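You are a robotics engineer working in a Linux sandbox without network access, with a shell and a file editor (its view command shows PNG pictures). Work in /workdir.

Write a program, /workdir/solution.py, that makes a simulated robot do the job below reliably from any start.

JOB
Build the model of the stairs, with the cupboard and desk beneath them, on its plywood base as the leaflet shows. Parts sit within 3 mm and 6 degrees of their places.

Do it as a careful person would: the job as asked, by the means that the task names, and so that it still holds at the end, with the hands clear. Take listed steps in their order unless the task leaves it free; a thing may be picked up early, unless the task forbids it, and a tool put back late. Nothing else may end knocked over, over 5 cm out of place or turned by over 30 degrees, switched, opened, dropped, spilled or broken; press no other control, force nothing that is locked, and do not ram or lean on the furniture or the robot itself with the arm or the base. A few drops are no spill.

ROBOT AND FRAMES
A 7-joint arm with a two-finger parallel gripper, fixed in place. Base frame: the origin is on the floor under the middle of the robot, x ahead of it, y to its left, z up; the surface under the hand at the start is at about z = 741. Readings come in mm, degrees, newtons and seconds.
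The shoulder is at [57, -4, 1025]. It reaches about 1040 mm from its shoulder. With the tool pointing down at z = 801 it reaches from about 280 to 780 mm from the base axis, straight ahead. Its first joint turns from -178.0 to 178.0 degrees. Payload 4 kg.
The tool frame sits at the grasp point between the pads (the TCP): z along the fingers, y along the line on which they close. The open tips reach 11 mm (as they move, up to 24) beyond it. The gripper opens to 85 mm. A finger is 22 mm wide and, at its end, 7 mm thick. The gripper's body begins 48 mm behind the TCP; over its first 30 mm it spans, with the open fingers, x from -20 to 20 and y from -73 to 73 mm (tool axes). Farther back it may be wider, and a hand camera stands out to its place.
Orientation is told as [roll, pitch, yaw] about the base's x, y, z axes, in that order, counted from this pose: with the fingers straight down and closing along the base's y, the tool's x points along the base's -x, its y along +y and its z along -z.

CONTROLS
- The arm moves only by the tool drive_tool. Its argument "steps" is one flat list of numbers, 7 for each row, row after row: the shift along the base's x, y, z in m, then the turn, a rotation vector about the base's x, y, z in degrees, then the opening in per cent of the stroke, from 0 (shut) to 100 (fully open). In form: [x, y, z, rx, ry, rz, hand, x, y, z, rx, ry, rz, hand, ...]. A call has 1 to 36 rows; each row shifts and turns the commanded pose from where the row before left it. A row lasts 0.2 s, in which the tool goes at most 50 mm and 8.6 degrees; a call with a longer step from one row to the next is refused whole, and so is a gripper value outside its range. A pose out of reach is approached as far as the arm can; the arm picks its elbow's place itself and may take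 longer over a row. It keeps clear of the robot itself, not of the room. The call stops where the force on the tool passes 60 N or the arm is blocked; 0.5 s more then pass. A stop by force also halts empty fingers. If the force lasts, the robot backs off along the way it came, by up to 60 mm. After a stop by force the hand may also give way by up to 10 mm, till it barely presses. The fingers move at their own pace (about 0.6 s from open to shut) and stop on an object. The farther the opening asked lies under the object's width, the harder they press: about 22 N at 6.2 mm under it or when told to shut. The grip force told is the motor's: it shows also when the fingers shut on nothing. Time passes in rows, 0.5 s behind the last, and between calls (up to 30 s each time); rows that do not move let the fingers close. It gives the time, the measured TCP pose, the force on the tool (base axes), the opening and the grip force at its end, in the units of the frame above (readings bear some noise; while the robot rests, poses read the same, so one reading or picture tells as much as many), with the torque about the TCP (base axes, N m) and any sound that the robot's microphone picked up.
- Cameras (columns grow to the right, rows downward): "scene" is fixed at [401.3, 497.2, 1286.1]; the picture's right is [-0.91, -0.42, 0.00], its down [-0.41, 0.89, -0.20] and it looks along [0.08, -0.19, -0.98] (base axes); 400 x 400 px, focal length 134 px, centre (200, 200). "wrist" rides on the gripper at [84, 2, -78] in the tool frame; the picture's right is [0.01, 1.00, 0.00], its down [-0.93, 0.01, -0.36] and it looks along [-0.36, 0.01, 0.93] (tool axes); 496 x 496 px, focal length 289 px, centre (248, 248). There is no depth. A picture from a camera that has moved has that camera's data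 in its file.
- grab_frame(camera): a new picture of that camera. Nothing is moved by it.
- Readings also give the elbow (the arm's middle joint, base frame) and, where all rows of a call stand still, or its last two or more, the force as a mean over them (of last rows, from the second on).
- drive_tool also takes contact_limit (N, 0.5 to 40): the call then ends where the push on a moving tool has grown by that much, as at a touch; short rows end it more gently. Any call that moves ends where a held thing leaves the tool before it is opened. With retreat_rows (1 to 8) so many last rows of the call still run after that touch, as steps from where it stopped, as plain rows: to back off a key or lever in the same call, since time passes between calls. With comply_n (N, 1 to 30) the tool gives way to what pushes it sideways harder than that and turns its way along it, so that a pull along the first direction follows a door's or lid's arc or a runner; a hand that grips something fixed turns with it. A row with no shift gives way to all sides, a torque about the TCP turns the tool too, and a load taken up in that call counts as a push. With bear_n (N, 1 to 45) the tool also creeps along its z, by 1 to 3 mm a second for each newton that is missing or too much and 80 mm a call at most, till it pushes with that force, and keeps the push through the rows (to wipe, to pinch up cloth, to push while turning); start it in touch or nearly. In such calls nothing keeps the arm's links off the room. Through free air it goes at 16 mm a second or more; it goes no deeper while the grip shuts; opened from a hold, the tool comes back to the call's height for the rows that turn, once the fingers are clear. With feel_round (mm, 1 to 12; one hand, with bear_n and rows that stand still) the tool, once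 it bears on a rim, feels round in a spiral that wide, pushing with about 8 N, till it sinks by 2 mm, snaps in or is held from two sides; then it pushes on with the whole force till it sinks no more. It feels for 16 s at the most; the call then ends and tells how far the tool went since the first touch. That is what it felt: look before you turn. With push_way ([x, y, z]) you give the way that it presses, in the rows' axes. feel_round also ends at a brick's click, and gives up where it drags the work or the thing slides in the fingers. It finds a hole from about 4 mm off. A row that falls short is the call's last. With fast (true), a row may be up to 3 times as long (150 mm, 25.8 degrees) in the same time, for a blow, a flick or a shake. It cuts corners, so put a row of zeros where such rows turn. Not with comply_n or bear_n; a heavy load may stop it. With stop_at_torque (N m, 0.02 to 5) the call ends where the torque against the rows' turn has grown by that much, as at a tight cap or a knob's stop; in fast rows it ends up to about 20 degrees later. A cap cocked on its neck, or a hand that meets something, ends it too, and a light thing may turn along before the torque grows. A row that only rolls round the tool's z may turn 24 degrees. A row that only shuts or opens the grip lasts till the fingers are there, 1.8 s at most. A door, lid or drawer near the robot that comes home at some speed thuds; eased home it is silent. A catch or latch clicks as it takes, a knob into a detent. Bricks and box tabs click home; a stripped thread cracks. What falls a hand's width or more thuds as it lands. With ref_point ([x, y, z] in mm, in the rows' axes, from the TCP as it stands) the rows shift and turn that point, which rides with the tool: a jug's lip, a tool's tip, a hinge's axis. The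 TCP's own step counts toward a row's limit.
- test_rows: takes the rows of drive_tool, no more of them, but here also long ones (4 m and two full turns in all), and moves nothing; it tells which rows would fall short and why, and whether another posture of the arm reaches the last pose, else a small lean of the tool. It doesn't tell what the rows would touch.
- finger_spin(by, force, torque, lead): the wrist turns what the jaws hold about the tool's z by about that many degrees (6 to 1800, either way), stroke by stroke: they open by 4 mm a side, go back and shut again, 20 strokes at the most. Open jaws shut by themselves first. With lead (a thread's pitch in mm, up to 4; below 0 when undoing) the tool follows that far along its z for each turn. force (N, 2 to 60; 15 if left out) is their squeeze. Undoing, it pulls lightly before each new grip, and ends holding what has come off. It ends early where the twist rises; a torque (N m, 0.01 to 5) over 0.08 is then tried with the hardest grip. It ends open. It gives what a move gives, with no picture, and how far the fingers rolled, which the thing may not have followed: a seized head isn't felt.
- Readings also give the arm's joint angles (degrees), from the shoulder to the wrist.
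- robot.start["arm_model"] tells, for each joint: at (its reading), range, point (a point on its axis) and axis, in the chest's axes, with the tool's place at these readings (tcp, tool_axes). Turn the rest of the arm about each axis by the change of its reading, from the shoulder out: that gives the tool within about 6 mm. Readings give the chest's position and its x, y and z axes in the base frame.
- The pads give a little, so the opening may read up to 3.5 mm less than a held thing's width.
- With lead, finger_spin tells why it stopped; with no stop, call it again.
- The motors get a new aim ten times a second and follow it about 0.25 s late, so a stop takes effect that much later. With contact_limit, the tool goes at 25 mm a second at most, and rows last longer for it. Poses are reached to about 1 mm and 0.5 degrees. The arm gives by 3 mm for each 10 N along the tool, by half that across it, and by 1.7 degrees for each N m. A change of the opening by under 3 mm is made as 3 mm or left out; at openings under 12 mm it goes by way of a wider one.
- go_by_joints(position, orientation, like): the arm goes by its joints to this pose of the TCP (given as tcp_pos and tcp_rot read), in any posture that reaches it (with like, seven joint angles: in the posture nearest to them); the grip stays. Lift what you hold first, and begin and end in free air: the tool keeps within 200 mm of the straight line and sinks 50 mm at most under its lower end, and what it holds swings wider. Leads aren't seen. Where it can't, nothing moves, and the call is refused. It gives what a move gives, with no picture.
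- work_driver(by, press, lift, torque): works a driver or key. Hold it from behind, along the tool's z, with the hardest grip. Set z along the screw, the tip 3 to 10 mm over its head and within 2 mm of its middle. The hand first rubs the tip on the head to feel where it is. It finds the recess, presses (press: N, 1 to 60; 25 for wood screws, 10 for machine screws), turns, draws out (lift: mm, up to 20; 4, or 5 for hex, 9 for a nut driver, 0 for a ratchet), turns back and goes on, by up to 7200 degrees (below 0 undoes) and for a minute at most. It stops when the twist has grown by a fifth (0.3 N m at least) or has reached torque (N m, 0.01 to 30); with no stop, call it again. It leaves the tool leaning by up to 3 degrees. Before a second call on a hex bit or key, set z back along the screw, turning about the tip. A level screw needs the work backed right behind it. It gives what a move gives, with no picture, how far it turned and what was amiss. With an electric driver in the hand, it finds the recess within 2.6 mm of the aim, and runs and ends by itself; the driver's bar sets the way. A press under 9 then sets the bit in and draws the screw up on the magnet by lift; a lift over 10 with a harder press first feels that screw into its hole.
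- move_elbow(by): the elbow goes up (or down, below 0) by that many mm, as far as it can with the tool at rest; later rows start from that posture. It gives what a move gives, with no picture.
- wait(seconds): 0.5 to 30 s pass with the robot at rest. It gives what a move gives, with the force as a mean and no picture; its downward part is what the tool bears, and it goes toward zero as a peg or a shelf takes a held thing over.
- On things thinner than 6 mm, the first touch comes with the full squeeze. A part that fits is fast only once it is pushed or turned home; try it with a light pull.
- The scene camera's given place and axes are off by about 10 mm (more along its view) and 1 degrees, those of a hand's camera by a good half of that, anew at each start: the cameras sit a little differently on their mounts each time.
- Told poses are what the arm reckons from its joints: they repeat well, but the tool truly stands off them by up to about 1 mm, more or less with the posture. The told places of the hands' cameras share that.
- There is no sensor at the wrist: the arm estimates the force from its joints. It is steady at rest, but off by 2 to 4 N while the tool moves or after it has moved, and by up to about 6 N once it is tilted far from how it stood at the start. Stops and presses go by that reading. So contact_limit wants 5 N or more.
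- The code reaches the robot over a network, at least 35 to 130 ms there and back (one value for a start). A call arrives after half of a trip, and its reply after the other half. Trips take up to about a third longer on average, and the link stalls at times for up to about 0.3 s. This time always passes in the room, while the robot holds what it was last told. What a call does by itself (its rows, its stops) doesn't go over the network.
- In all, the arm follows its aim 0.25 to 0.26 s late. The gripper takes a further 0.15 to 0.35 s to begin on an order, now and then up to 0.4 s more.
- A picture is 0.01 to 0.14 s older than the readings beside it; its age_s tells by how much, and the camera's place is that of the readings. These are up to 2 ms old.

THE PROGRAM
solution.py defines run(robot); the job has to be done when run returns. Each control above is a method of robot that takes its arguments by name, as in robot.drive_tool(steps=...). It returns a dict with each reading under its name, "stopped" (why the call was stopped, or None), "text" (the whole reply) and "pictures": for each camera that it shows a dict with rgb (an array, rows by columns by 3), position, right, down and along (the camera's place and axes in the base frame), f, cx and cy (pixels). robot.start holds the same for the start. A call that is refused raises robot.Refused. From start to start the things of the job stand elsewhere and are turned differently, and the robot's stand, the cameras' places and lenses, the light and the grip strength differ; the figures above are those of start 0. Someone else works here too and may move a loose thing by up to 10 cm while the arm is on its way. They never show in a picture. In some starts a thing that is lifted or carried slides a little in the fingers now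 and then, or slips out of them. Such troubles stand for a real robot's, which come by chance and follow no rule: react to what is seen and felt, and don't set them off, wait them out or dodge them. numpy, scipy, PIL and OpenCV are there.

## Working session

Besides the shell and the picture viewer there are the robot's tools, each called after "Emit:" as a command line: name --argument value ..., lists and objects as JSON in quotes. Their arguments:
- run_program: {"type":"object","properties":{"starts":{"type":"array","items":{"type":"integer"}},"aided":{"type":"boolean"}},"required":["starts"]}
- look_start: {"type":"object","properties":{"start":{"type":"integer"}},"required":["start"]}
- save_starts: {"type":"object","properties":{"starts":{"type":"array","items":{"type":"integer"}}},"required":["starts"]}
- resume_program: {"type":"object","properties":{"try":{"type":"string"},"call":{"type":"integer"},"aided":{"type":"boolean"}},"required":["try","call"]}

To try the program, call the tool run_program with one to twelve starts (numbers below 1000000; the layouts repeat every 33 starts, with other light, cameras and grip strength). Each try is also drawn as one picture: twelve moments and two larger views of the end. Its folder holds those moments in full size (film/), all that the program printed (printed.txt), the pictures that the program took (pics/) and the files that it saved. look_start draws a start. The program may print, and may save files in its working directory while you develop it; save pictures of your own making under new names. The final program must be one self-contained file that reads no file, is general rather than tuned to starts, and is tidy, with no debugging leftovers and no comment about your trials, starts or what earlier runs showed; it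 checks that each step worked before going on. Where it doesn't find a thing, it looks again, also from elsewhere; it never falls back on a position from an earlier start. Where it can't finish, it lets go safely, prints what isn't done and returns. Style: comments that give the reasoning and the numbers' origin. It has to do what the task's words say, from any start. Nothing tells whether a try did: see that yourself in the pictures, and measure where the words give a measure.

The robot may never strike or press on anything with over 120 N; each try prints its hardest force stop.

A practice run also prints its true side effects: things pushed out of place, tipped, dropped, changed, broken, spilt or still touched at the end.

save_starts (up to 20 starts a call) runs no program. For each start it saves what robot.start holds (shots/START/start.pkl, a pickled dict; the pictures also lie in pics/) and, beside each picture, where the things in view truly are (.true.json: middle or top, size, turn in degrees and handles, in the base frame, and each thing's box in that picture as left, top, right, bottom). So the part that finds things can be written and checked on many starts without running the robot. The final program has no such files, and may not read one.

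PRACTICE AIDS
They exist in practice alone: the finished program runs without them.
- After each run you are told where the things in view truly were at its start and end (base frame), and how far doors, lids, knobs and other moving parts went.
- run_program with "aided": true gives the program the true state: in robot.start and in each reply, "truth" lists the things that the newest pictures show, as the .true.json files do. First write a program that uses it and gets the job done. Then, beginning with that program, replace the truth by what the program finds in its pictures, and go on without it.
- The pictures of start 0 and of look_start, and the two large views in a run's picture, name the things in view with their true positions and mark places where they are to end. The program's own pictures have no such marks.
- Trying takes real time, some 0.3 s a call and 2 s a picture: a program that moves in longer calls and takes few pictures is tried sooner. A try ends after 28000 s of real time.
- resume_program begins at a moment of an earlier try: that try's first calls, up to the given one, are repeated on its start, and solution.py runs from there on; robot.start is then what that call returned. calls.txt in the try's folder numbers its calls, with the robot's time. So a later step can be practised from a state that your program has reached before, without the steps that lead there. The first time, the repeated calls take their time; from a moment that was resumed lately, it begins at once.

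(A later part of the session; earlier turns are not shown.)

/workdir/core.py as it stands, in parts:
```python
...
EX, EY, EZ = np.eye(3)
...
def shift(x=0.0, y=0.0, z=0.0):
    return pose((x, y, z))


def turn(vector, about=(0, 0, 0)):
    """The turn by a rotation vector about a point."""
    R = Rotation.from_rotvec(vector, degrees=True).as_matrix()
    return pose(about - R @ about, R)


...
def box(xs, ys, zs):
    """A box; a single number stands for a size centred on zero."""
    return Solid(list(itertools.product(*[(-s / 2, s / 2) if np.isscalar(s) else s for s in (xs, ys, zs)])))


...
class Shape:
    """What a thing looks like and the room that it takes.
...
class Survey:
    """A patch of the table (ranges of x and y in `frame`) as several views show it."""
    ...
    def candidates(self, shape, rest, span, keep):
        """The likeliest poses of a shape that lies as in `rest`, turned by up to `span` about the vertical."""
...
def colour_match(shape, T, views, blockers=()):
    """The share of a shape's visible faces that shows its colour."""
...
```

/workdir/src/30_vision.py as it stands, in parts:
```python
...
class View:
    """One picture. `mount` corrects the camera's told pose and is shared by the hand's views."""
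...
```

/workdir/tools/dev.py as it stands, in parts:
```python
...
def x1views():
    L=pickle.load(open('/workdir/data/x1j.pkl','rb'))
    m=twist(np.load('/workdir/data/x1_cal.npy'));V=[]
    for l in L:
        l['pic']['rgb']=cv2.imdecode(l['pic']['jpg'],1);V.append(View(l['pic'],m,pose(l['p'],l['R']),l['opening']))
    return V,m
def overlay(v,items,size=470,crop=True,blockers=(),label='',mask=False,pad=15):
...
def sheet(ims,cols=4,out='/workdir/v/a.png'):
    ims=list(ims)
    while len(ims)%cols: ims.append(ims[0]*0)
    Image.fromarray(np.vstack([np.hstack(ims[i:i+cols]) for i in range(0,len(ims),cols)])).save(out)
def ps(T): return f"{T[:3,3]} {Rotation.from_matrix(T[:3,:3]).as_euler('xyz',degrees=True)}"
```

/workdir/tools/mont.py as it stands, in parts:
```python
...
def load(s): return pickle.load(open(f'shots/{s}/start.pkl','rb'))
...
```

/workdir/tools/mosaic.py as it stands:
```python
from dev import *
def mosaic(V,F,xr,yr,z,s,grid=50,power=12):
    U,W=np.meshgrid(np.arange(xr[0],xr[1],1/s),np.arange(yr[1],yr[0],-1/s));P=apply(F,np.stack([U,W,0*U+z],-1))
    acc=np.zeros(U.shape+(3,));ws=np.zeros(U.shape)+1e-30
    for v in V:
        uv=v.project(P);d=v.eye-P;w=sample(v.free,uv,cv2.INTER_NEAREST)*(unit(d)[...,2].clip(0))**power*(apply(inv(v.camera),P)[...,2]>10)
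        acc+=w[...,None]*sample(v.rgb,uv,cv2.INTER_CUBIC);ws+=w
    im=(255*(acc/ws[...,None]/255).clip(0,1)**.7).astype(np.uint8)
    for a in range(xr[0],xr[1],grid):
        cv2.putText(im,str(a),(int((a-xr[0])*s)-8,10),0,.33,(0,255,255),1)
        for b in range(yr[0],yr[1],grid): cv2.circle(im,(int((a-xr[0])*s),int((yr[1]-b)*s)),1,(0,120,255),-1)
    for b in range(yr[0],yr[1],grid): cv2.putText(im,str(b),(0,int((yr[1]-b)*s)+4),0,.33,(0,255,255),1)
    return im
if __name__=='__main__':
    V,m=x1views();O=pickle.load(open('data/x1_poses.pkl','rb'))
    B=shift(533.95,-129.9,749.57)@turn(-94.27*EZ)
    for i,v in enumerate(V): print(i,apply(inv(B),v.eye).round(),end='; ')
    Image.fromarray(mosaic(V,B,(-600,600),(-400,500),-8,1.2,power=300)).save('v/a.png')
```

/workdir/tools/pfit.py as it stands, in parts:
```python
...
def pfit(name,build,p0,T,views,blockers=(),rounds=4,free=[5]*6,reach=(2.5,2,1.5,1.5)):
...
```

View /workdir/v/a.png

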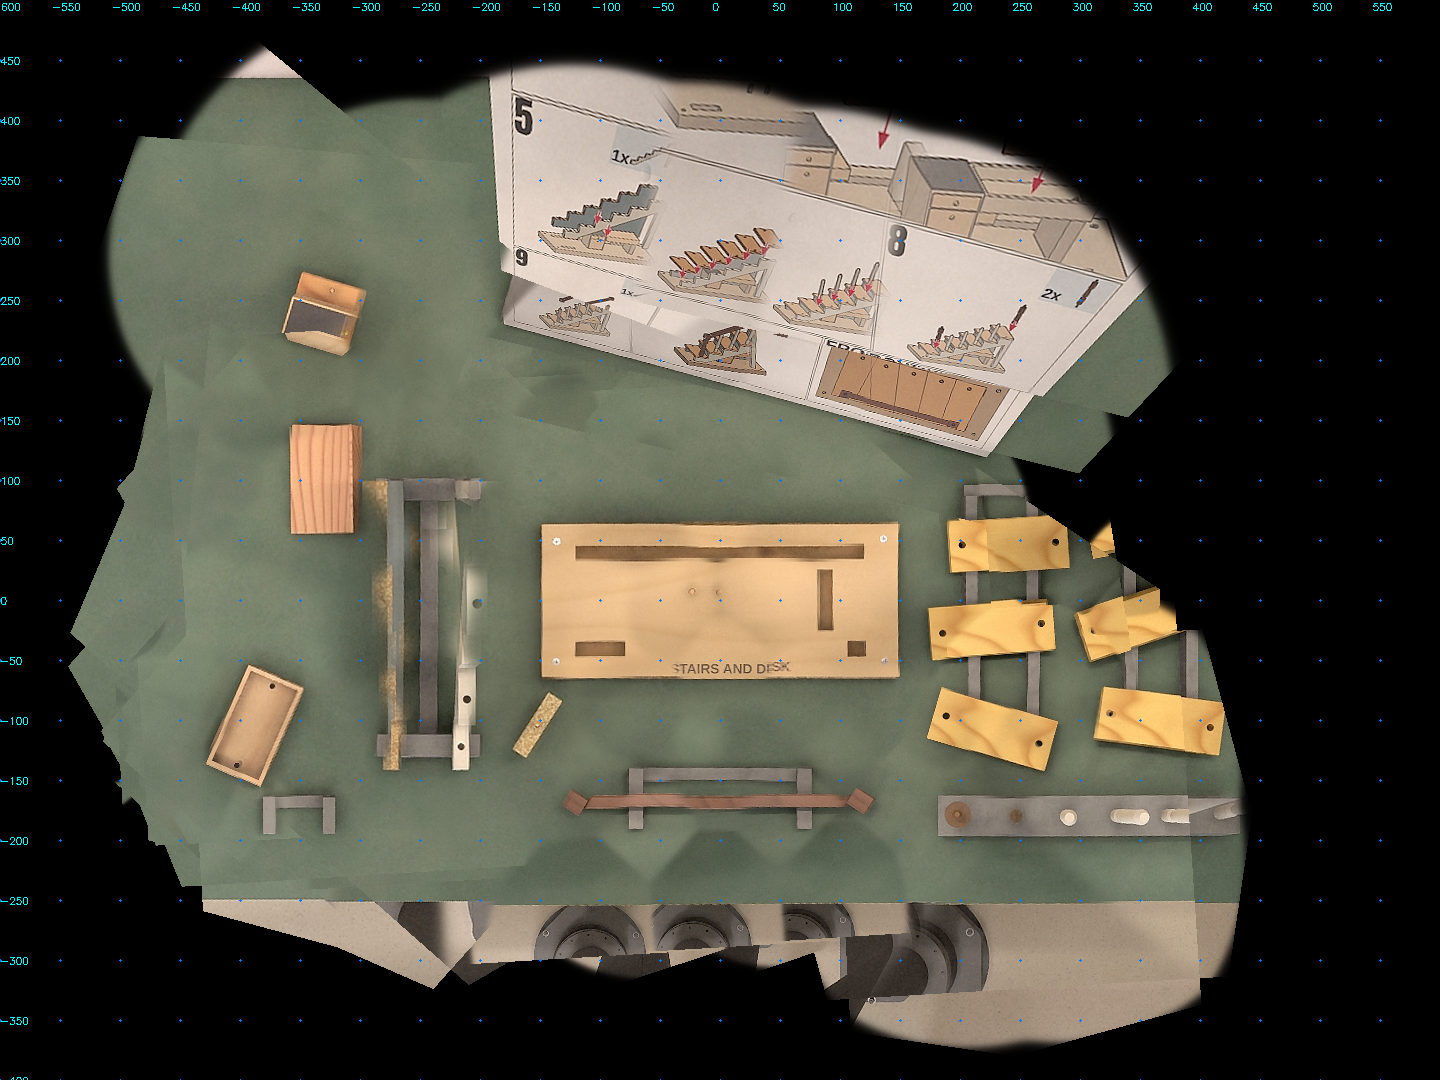

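```bash
cd /workdir && cat > tools/t2.py <<'E'
from mosaic import *
ims=[];Bs={}
for s in range(20):
    d=pickle.load(open(f'shots/{s}/start.pkl','rb'))
    v=View(d['pictures']['scene'])
    S=Survey([v],shift(z=741),(50,800),(-450,750))
    R=[]
    for T in S.candidates(BASE,shift(z=18),360,5):
        r=max((fit(BASE,T@turn(a*EZ),[v],[9,9,10,1,1,3],reaches=(3,2,1.5,1.5)) for a in(0,180)),key=lambda r:r.support);R.append((r.support*colour_match(BASE,r.pose,[v]),r.pose))
    R.sort(key=lambda r:-r[0]);B=R[0][1];Bs[s]=B
    ims.append(mosaic([v],B,(-700,600),(-300,500),-8,.48,100,power=1))
pickle.dump(Bs,open('data/bases.pkl','wb'))
sheet(ims[:12],3);sheet(ims[12:],3,'v/b.png')
E
python3 tools/t2.py
```

```text
(no output)
```

View /workdir/v/a.png

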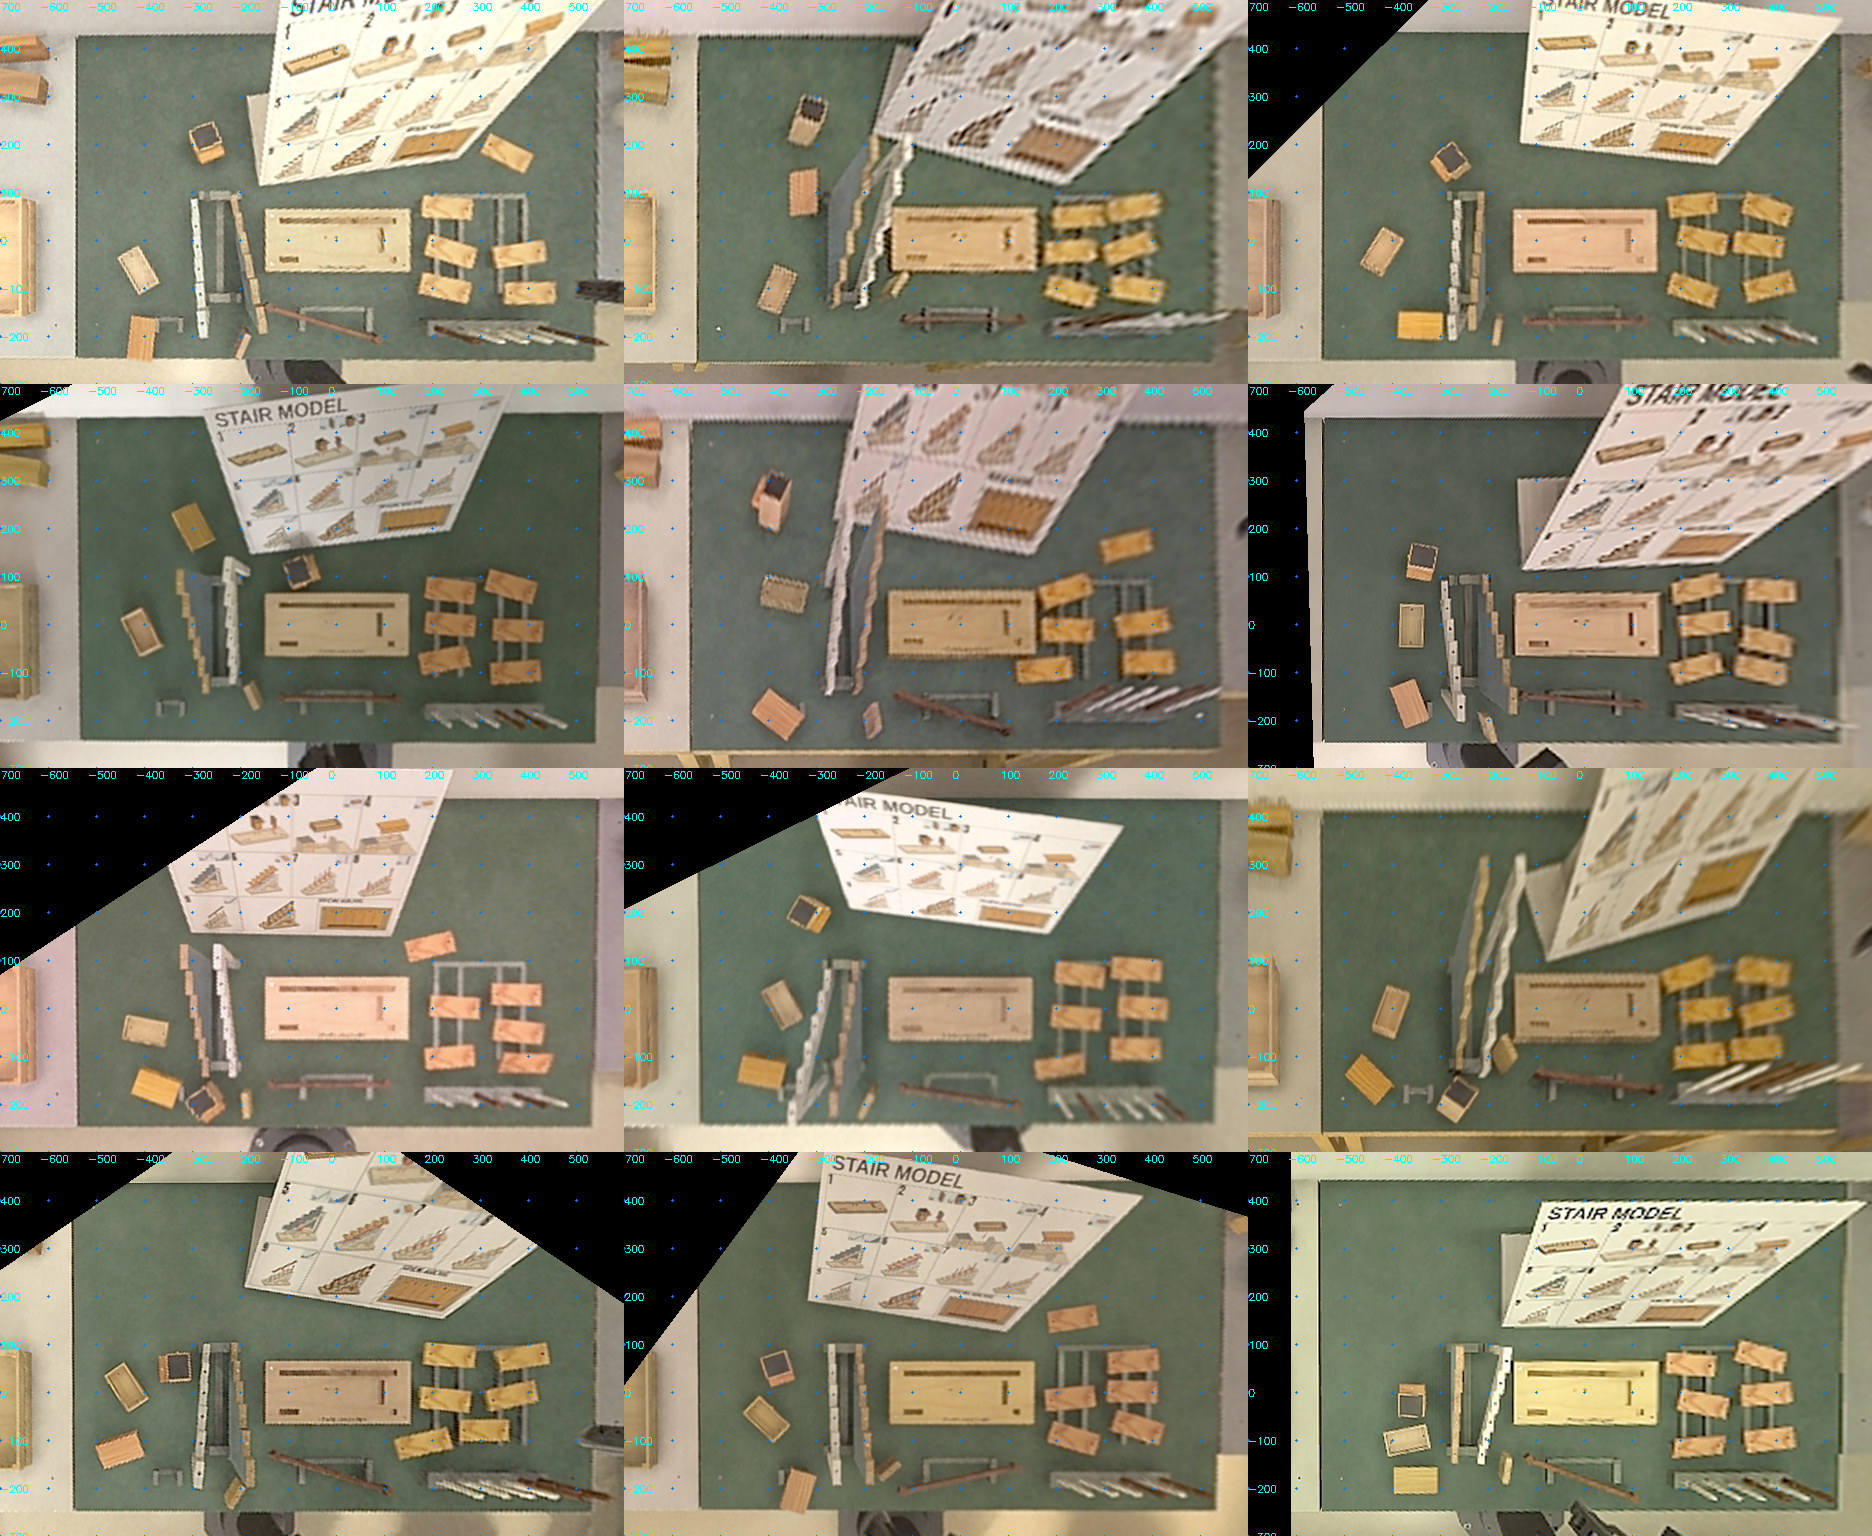

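View /workdir/v/b.png

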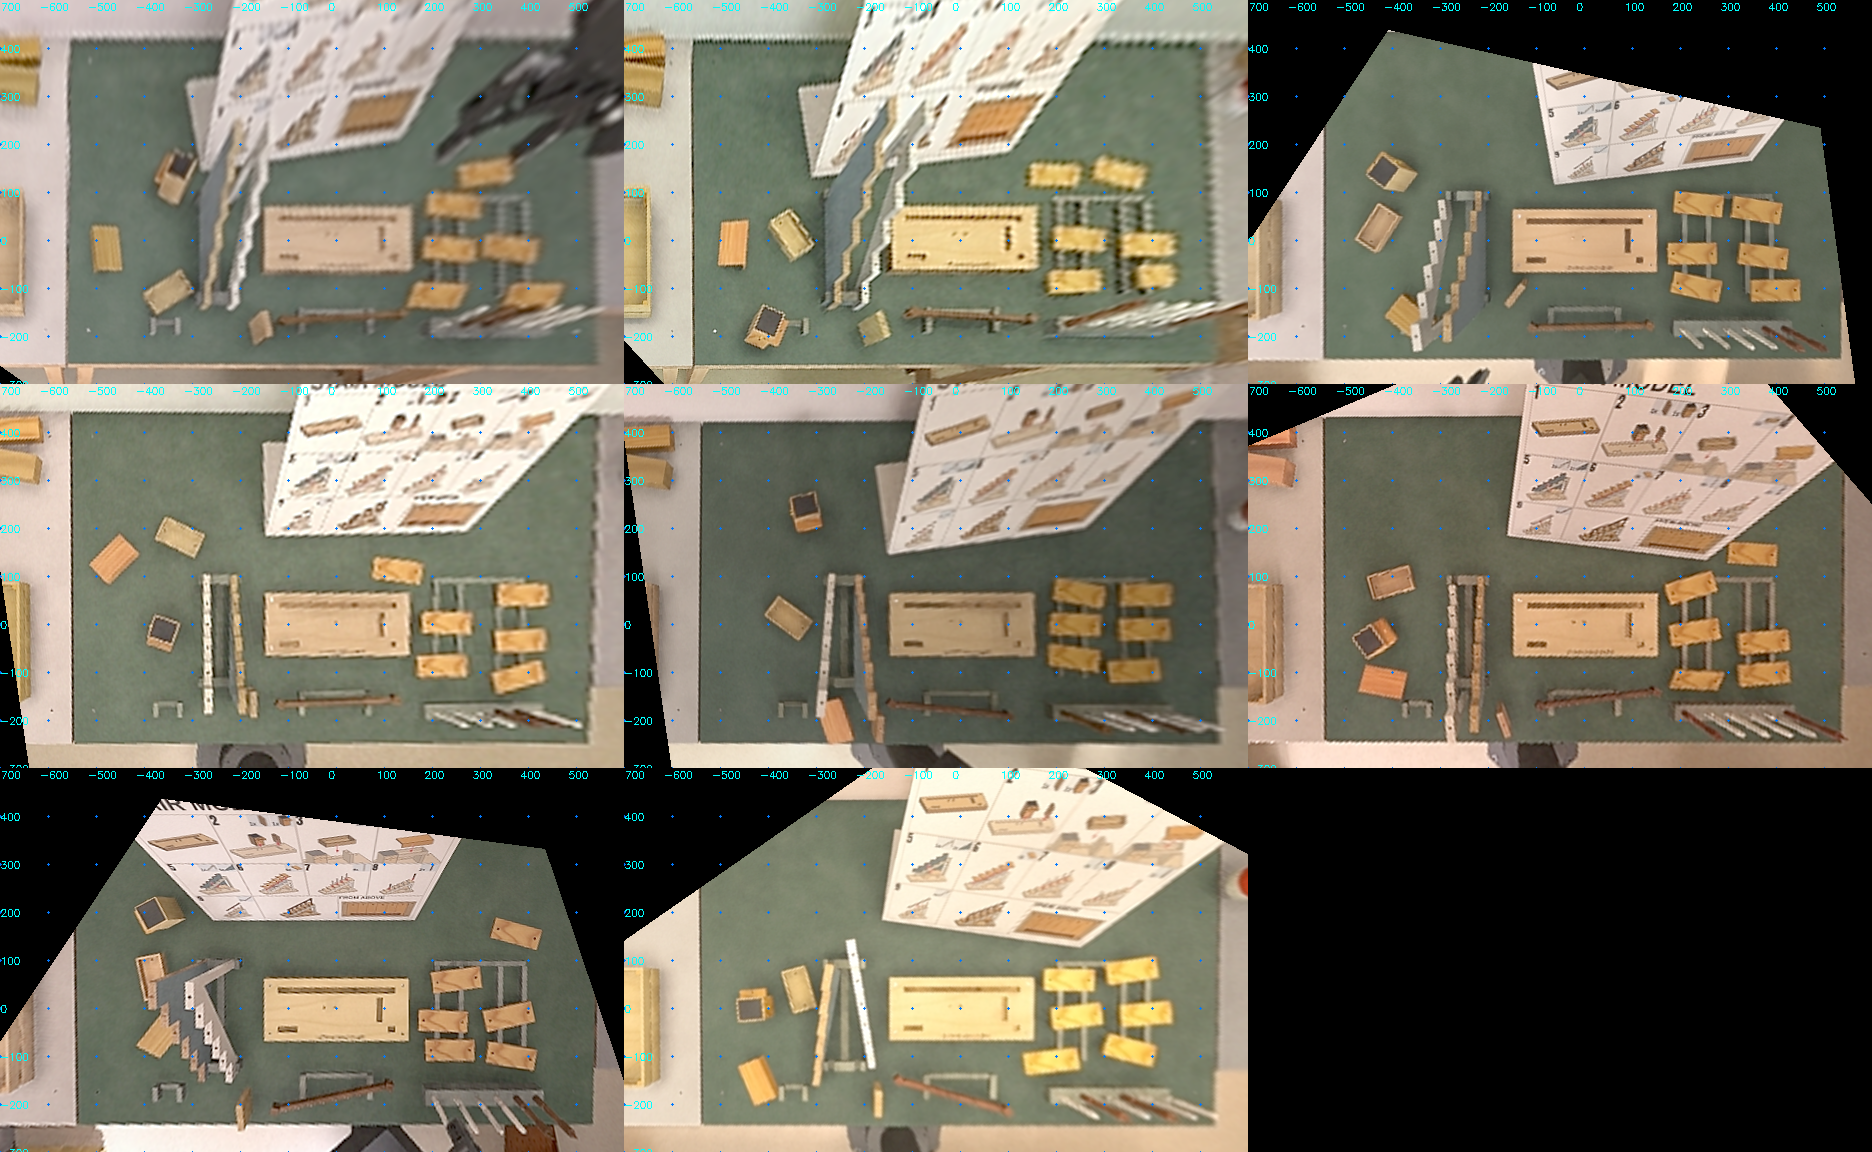

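```bash
cd /workdir && cat tools/pfit.py && cat > tools/m6.py <<'E'
from dev import *
V,m=x1views()
B=shift(533.95,-129.9,749.57)@turn(-94.27*EZ)
T=B@shift(z=-18)
FIX=dict(lid=Shape("white",[box((-381,-371),(-193,-163),(0,17)),box((-331,-321),(-193,-163),(0,17)),box((-371,-331),(-173,-163),(0,4))]),
rail=Shape("white",[box((-76,-64),(-190,-140),(0,12)),box((64,76),(-190,-140),(0,12)),box(128,(-150,-140),(0,4))]),
post=Shape("white",[box((182,428),(-195,-165),(0,18))]),
tread=Shape("white",[box((x-5,x+5),(-125,95),(0,10)) for x in (210,260,340,390)]),
string=Shape("white",[box((-285,-200),(-130,-112),(0,14)),box((-285,-200),(84,102),(0,14)),box((-249,-235),(-112,84),(0,3))]))
ims=[]
for k,ids in (('lid',(69,72,74,75)),('rail',(51,57,62,66)),('post',(37,38,40,42)),('tread',(35,36,37,41)),('string',(97,98,99,108))):
    for i in ids: ims.append(overlay(V[i],[(FIX[k],T)],label=f'{k} {i}',size=400))
sheet(ims,4)
E
python3 tools/m6.py
```

```text
from dev import *
from scipy.spatial import cKDTree
from scipy.optimize import least_squares
def pfit(name,build,p0,T,views,blockers=(),rounds=4,free=[5]*6,reach=(2.5,2,1.5,1.5)):
    keys=list(p0);p=np.array([p0[k] for k in keys],float);pi=p.copy()
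    mk=lambda p:build(**dict(zip(keys,p)))
    for it in range(rounds):
        s=mk(p);r=fit(s,T,views,free,blockers=blockers,reaches=(3,2,1.5,1.5));T=r.pose
        var=[mk(p+0.05*np.eye(len(p))[j]) for j in range(len(p))]
        Js=[];Rs=[];Ws=[];n=len(p)+6+3*len(views)
        for k,v in enumerate(views):
            Tv=fit(s,T,[v],[.4,.4,.4,.1,.1,.1],blockers=blockers,reaches=(2,1.5)).pose
            P,Tn=v.outline(s,Tv,blockers)
            if len(P)<5: continue
            M=inv(v.camera)@Tv;loc=apply(M,P);nr,off,cl,ln=v.edges_near(loc,Tn@M[:3,:3].T,reach[min(it,3)])
            d=loc[:,2:];pull=np.c_[nr,-(nr*loc[:,:2]).sum(1,keepdims=True)/d]*v.f/d
            J=np.zeros((len(P),n));pl=pull@M[:3,:3]
            for j,s2 in enumerate(var):
                P2,T2=s2.outline(apply(inv(Tv),v.eye));dd,ii=cKDTree(np.c_[P2,5*abs(T2)]).query(np.c_[P,5*abs(Tn)])
                dl=P2[ii]-P;dl-=Tn*(dl*Tn).sum(1,keepdims=True);J[:,j]=np.where(norm(dl)<.12,(dl*pl).sum(1)/.05,0)
            J[:,len(p):len(p)+6]=twist_rows(P,pl);J[:,len(p)+6+3*k:len(p)+9+3*k]=pull
            off0=((apply(inv(T)@Tv,P)-P)*pl).sum(1)
            Js.append(J);Rs.append(off+off0);Ws.append(cl*ln)
        J,R,W=map(np.concatenate,(Js,Rs,Ws));x=np.zeros(n);pr=np.diag(np.r_[[.3]*len(p),np.array(free,float)**-2,[1/.25**2]*(3*len(views))])
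        for sc in (3,1.5,.8,.6):
            w=W/(1+((R-J@x)/sc)**2);H=J.T@(J*w[:,None])+pr;x=np.linalg.solve(H,J.T@(w*R))
        p=p+x[:len(p)];T=T@twist(x[len(p):len(p)+6])
    sd=np.sqrt(np.diag(np.linalg.inv(H)))
    print(name,round(r.support,2),ps(T),' '.join(f'{k}={v:.2f}({e:.1f})' for k,v,e in zip(keys,p,sd)));return mk(p),T
```

View /workdir/v/a.png

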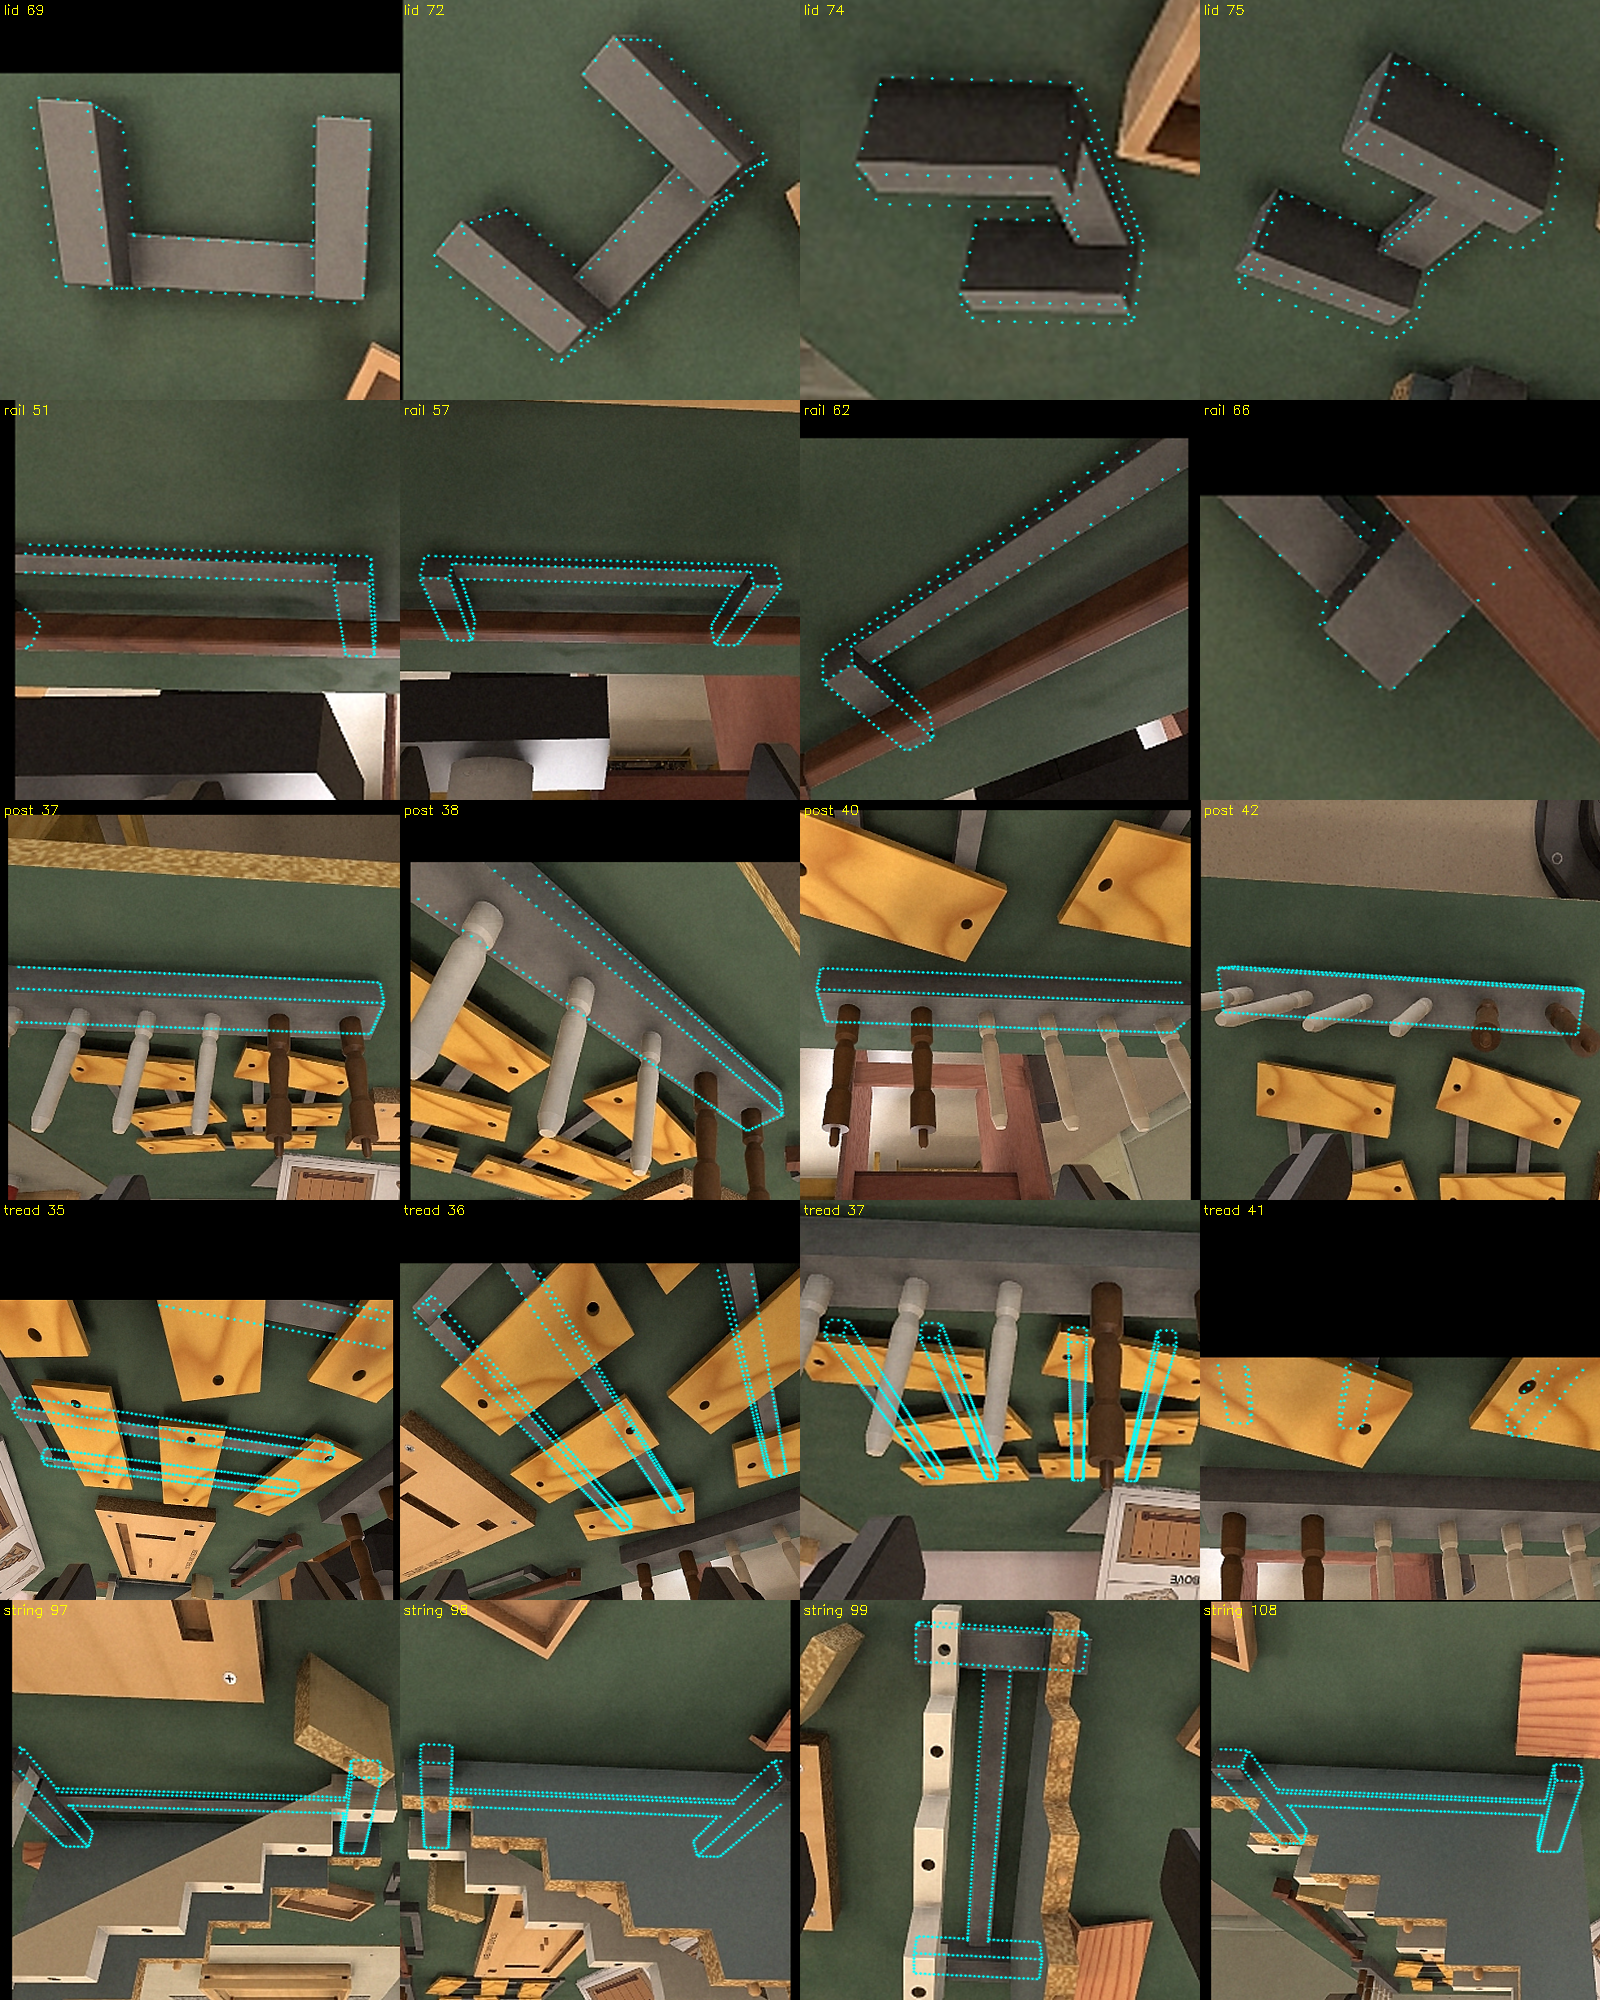

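```bash
cd /workdir && cat > tools/m7.py <<'E'
from pfit import *
V,m=x1views()
B=shift(533.95,-129.9,749.57)@turn(-94.27*EZ)
T=B@shift(z=-18);fr=[3,3,.3,.1,.1,.3]
def go(n,b,p,T0,ids):
    s,T1=pfit(n,b,p,T@T0,[V[i] for i in ids],free=fr);print('   ',ps(inv(T)@T1))
go('lid',lambda a,w,l,h,h2:Shape("white",[box((s*a-w/2,s*a+w/2),l,(0,h)) for s in(-1,1)]+[box(2*a-w,(l/2-10,l/2),(0,h2))]),dict(a=25,w=10,l=30,h=14,h2=6),shift(-350,-178),(69,72,74,75))
go('rail',lambda a,w,l,h,h2:Shape("white",[box((s*a-w/2,s*a+w/2),l,(0,h)) for s in(-1,1)]+[box(2*a-w,(l/2-10,l/2),(0,h2))]),dict(a=70,w=12,l=50,h=12,h2=6),shift(0,-165),range(46,69))
go('post',lambda l,w,h:Shape("white",[box(l,w,(0,h))]),dict(l=246,w=30,h=18),shift(305,-180),(37,38,39,40,41,42,43,44,45))
go('string',lambda a,w,l,h,h2,w2:Shape("white",[box(l,(s*a-w/2,s*a+w/2),(0,h)) for s in(-1,1)]+[box(w2,2*a-w,(0,h2))]),dict(a=107,w=18,l=85,h=14,h2=4,w2=14),shift(-242,-14),range(89,112))
E
python3 tools/m7.py
```

```text
lid 0.78 [381.62 233.42 731.06] [  0.03   0.1  -94.19] a=25.03(0.1) w=9.83(0.1) l=29.89(0.1) h=14.87(0.1) h2=4.68(0.3)
    [-350.97 -178.96   -0.51] [0.03 0.1  0.08]
rail 0.69 [ 369.43 -117.57  731.32] [  0.16  -0.08 -94.19] a=70.11(0.0) w=11.86(0.0) l=49.96(0.1) h=11.69(0.1) h2=4.71(0.1)
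    [  -0.05 -164.98   -0.25] [ 0.16 -0.08  0.08]
post 0.6 [ 332.15 -419.15  733.68] [  0.07  -0.01 -94.19] l=241.92(0.3) w=32.05(0.1) h=19.97(0.1)
    [ 303.47 -179.7     2.11] [ 0.07 -0.01  0.08]
string 0.44 [538.26 113.75 731.26] [  0.06   0.1  -94.18] a=106.63(0.1) w=17.96(0.1) l=86.83(0.1) h=17.66(0.1) h2=5.78(0.1) w2=14.75(0.1)
    [-243.3   -13.84   -0.31] [0.06 0.1  0.09]
```

```bash
cd /workdir
cat > /tmp/a.py <<'E'
import pickle,numpy as np
for s in (0,1,7):
    d=pickle.load(open(f'shots/{s}/start.pkl','rb'))
    print({k:v for k,v in d.items() if k not in('pictures','text','truth')} if s==0 else d['arm_model'])
for s in range(20):
    d=pickle.load(open(f'shots/{s}/start.pkl','rb'));print(s,d['tcp_pos'],d['tcp_rot'],d['joint angles'],d['chest position'],np.round(d['pictures']['scene']['position']))
print({k:v for k,v in d['pictures']['wrist'].items() if k!='rgb'})
B=pickle.load(open('data/bases.pkl','rb'))
print([np.linalg.solve(b,[60,0,0,1])[:2].round().tolist() for b in B.values()])
E
python3 /tmp/a.py
```

```text
{'stopped': None, 't': 0.0, 'tcp_pos': [454.8, 64.6, 1024.8], 'tcp_rot': [-0.1, 0.0, 0.0], 'force': [0.0, 0.0, 0.0], 'torque': [0.0, 0.0, 0.0], 'opening': 85.2, 'finger_force': 0.1, 'joint angles': [-34.2, 25.9, -64.1, 92.8, 23.9, 76.5, 146.7], 'elbow': [203.0, -107.9, 1406.1], 'chest position': [0.1, -0.0, 1024.7], 'chest axes': [[1.0, -0.0004, 0.0], [0.0004, 1.0, 0.0], [0.0, 0.0, 1.0]], 'arm_model': {'at': [-34.25, 25.9, -64.1, 92.82, 23.89, 76.48, 146.73], 'range': [[-175.0, 175.0], [-126.0, 126.0], [-175.0, 175.0], [2.0, 145.0], [-175.0, 175.0], [-117.0, 117.0], [-175.0, 175.0]], 'point': [[60.0, 0.0, -128.4], [57.0, -4.4, 0.0], [129.3, -61.4, 189.3], [202.6, -107.9, 381.0], [369.2, 8.6, 334.6], [455.1, 65.3, 309.7], [455.0, 65.2, 142.2]], 'axis':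 [[0.0, 0.0, 1.0], [0.5628, 0.8266, 0.0], [-0.361, 0.2458, -0.8996], [-0.4231, 0.8165, 0.3929], [-0.8123, -0.5339, 0.2348], [-0.5495, 0.8355, -0.0009], [0.0003, 0.0013, 1.0]], 'slides': [False, False, False, False, False, False, False], 'tcp': [454.9, 65.0, 0.2], 'tool_axes': [[-1.0, -0.001, 0.0003], [-0.001, 1.0, -0.0013], [-0.0003, -0.0013, -1.0]]}}
{'at': [-53.5, 26.63, 1.34, 80.23, -0.68, 73.07, -125.14], 'range': [[-175.0, 175.0], [-126.0, 126.0], [-175.0, 175.0], [2.0, 145.0], [-175.0, 175.0], [-117.0, 117.0], [-175.0, 175.0]], 'point': [[60.0, 0.0, -128.4], [55.7, -3.2, 0.0], [106.6, -82.8, 188.1], [167.9, -154.9, 376.1], [287.9, -314.4, 315.6], [346.4, -397.2, 284.9], [346.8, -397.2, 117.4]], 'axis': [[0.0, 0.0, 1.0], [0.8038, 0.5949, 0.0], [-0.2666, 0.3603, -0.8939], [0.816, 0.578, -0.0104], [-0.5507, 0.7827, 0.2899], [0.818, 0.5752, 0.0008], [-0.0015, 0.0007, 1.0]], 'slides': [False, False, False, False, False, False, False], 'tcp': [347.0, -397.3, -24.6], 'tool_axes': [[-1.0, 0.0005, -0.0015], [0.0005, 1.0, -0.0007], [0.0015, -0.0007, -1.0]]}
{'at': [-36.13, 24.4, -63.89, 89.79, 22.15, 79.72, 150.24], 'range': [[-175.0, 175.0], [-126.0, 126.0], [-175.0, 175.0], [2.0, 145.0], [-175.0, 175.0], [-117.0, 117.0], [-175.0, 175.0]], 'point': [[60.0, 0.0, -128.4], [56.8, -4.3, 0.0], [123.3, -60.7, 191.6], [190.9, -106.6, 385.5], [366.4, 0.4, 350.7], [456.8, 52.3, 331.8], [456.8, 52.4, 164.4]], 'axis': [[0.0, 0.0, 1.0], [0.5896, 0.8077, 0.0], [-0.3337, 0.2436, -0.9107], [-0.4011, 0.8376, 0.371], [-0.8543, -0.4881, 0.1784], [-0.4961, 0.8683, 0.0], [0.0, 0.0001, 1.0]], 'slides': [False, False, False, False, False, False, False], 'tcp': [456.8, 52.4, 22.3], 'tool_axes': [[-1.0, 0.0004, 0.0], [0.0004, 1.0, 0.0], [0.0, -0.0001, -1.0]]}
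0 [454.8, 64.6, 1024.8] [-0.1, 0.0, 0.0] [-34.2, 25.9, -64.1, 92.8, 23.9, 76.5, 146.7] [0.1, -0.0, 1024.7] [ 401.  497. 1286.]
1 [347.1, -397.4, 1000.3] [0.0, -0.1, 0.0] [-53.5, 26.6, 1.3, 80.2, -0.7, 73.1, -125.1] [-0.2, -0.0, 1024.7] [ 225.  491. 1436.]
2 [427.7, 236.9, 1074.9] [0.0, -0.1, 0.0] [18.9, 18.7, -19.8, 79.8, 6.3, 82.6, 141.5] [0.2, 0.1, 1024.8] [ 221.  644. 1446.]
3 [281.4, 334.3, 1085.7] [0.1, 0.0, -0.1] [52.4, 12.4, -4.9, 85.2, 1.0, 82.5, 122.6] [-0.2, -0.0, 1024.8] [ 399.  498. 1442.]
4 [512.4, -181.6, 1004.7] [-0.1, 0.0, 0.1] [2.6, 29.2, 40.1, 81.2, -18.8, 76.3, -141.6] [0.2, -0.2, 1024.8] [  57.  494. 1440.]
5 [456.7, 53.4, 1048.5] [-0.1, -0.1, -0.1] [-35.9, 24.3, -63.9, 89.6, 22.2, 79.9, 150.1] [-0.1, 0.1, 1024.5] [  57.  645. 1286.]
6 [440.6, 44.3, 1072.8] [0.0, -0.1, 0.0] [-43.3, 24.1, -73.2, 88.9, 23.2, 84.2, 149.2] [0.1, 0.1, 1025.0] [ 399.  494. 1432.]
7 [456.9, 52.3, 1047.3] [0.0, 0.0, 0.0] [-36.1, 24.4, -63.9, 89.8, 22.2, 79.7, 150.2] [-0.1, 0.2, 1024.7] [ 398.  643. 1436.]
8 [458.6, 32.7, 1028.7] [0.0, 0.0, 0.0] [-39.1, 25.6, -64.2, 92.4, 23.6, 77.0, 151.7] [-0.2, 0.0, 1024.9] [  60.  496. 1285.]
9 [449.7, 305.2, 1058.6] [0.0, -0.1, 0.0] [34.9, 25.9, -5.1, 70.8, 2.3, 83.4, 140.3] [0.1, -0.1, 1024.9] [ 219.  646. 1290.]
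10 [277.8, 423.0, 1026.5] [0.0, 0.0, -0.1] [63.0, 23.8, 0.7, 79.8, -0.3, 76.4, 117.6] [-0.1, 0.0, 1025.0] [ 400.  644. 1449.]
11 [321.6, 329.0, 1013.5] [0.0, 0.0, 0.0] [49.9, 17.1, -1.9, 92.2, 0.6, 70.7, 128.0] [0.1, -0.2, 1024.8] [ 403.  645. 1437.]
12 [437.7, 141.2, 1035.6] [0.0, 0.0, -0.1] [-21.4, 24.3, -60.9, 90.9, 21.7, 77.6, 137.8] [0.0, -0.1, 1024.9] [  60.  642. 1440.]
13 [473.8, -267.3, 1024.9] [0.0, -0.1, 0.1] [-14.7, 27.5, 30.1, 77.2, -13.7, 78.8, -135.4] [0.0, 0.1, 1024.7] [  59.  642. 1290.]
14 [186.0, 383.4, 982.0] [0.0, 0.0, 0.0] [70.5, 16.7, -1.4, 99.0, 0.4, 64.3, 108.0] [0.0, 0.1, 1024.8] [ 396.  497. 1278.]
15 [494.0, -24.5, 1084.1] [0.0, -0.1, 0.0] [129.8, -45.4, 82.2, 81.0, 46.2, 101.8, 141.2] [-0.2, 0.0, 1025.0] [ 225.  647. 1434.]
16 [420.6, 185.8, 1076.6] [0.0, 0.0, -0.1] [2.6, 15.9, -32.8, 85.0, 8.6, 81.7, 144.2] [-0.1, -0.1, 1024.8] [ 224.  646. 1288.]
17 [435.6, 20.7, 1088.5] [0.0, -0.1, -0.1] [-50.3, 28.5, -84.3, 87.4, 28.4, 89.5, 146.5] [-0.0, 0.0, 1024.8] [ 399.  647. 1289.]
18 [335.5, 314.2, 991.9] [0.0, 0.0, 0.0] [48.1, 17.9, -0.6, 95.3, 0.2, 66.8, 131.2] [0.2, -0.1, 1024.8] [ 395.  645. 1289.]
19 [522.7, 147.7, 987.3] [0.1, -0.1, -0.1] [-10.1, 34.3, -47.4, 81.6, 25.4, 75.0, 141.1] [-0.0, 0.0, 1024.8] [ 399.  645. 1281.]
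{'position': array([ 440.8,  144. , 1061.7]), 'right': array([-0.0632,  0.9945, -0.0828]), 'down': array([0.921 , 0.0901, 0.3789]), 'along': array([ 0.3844, -0.0523, -0.9217]), 'f': 267.8, 'cx': 248.0, 'cy': 248.0, 'age_s': 0.02}
[[149.0, -466.0], [-98.0, -468.0], [132.0, -573.0], [94.0, -546.0], [32.0, -543.0], [34.0, -523.0], [-0.0, -629.0], [179.0, -503.0], [76.0, -575.0], [21.0, -580.0], [39.0, -586.0], [61.0, -533.0], [84.0, -465.0], [20.0, -487.0], [55.0, -544.0], [15.0, -593.0], [113.0, -498.0], [23.0, -621.0], [191.0, -492.0], [16.0, -642.0]]
```

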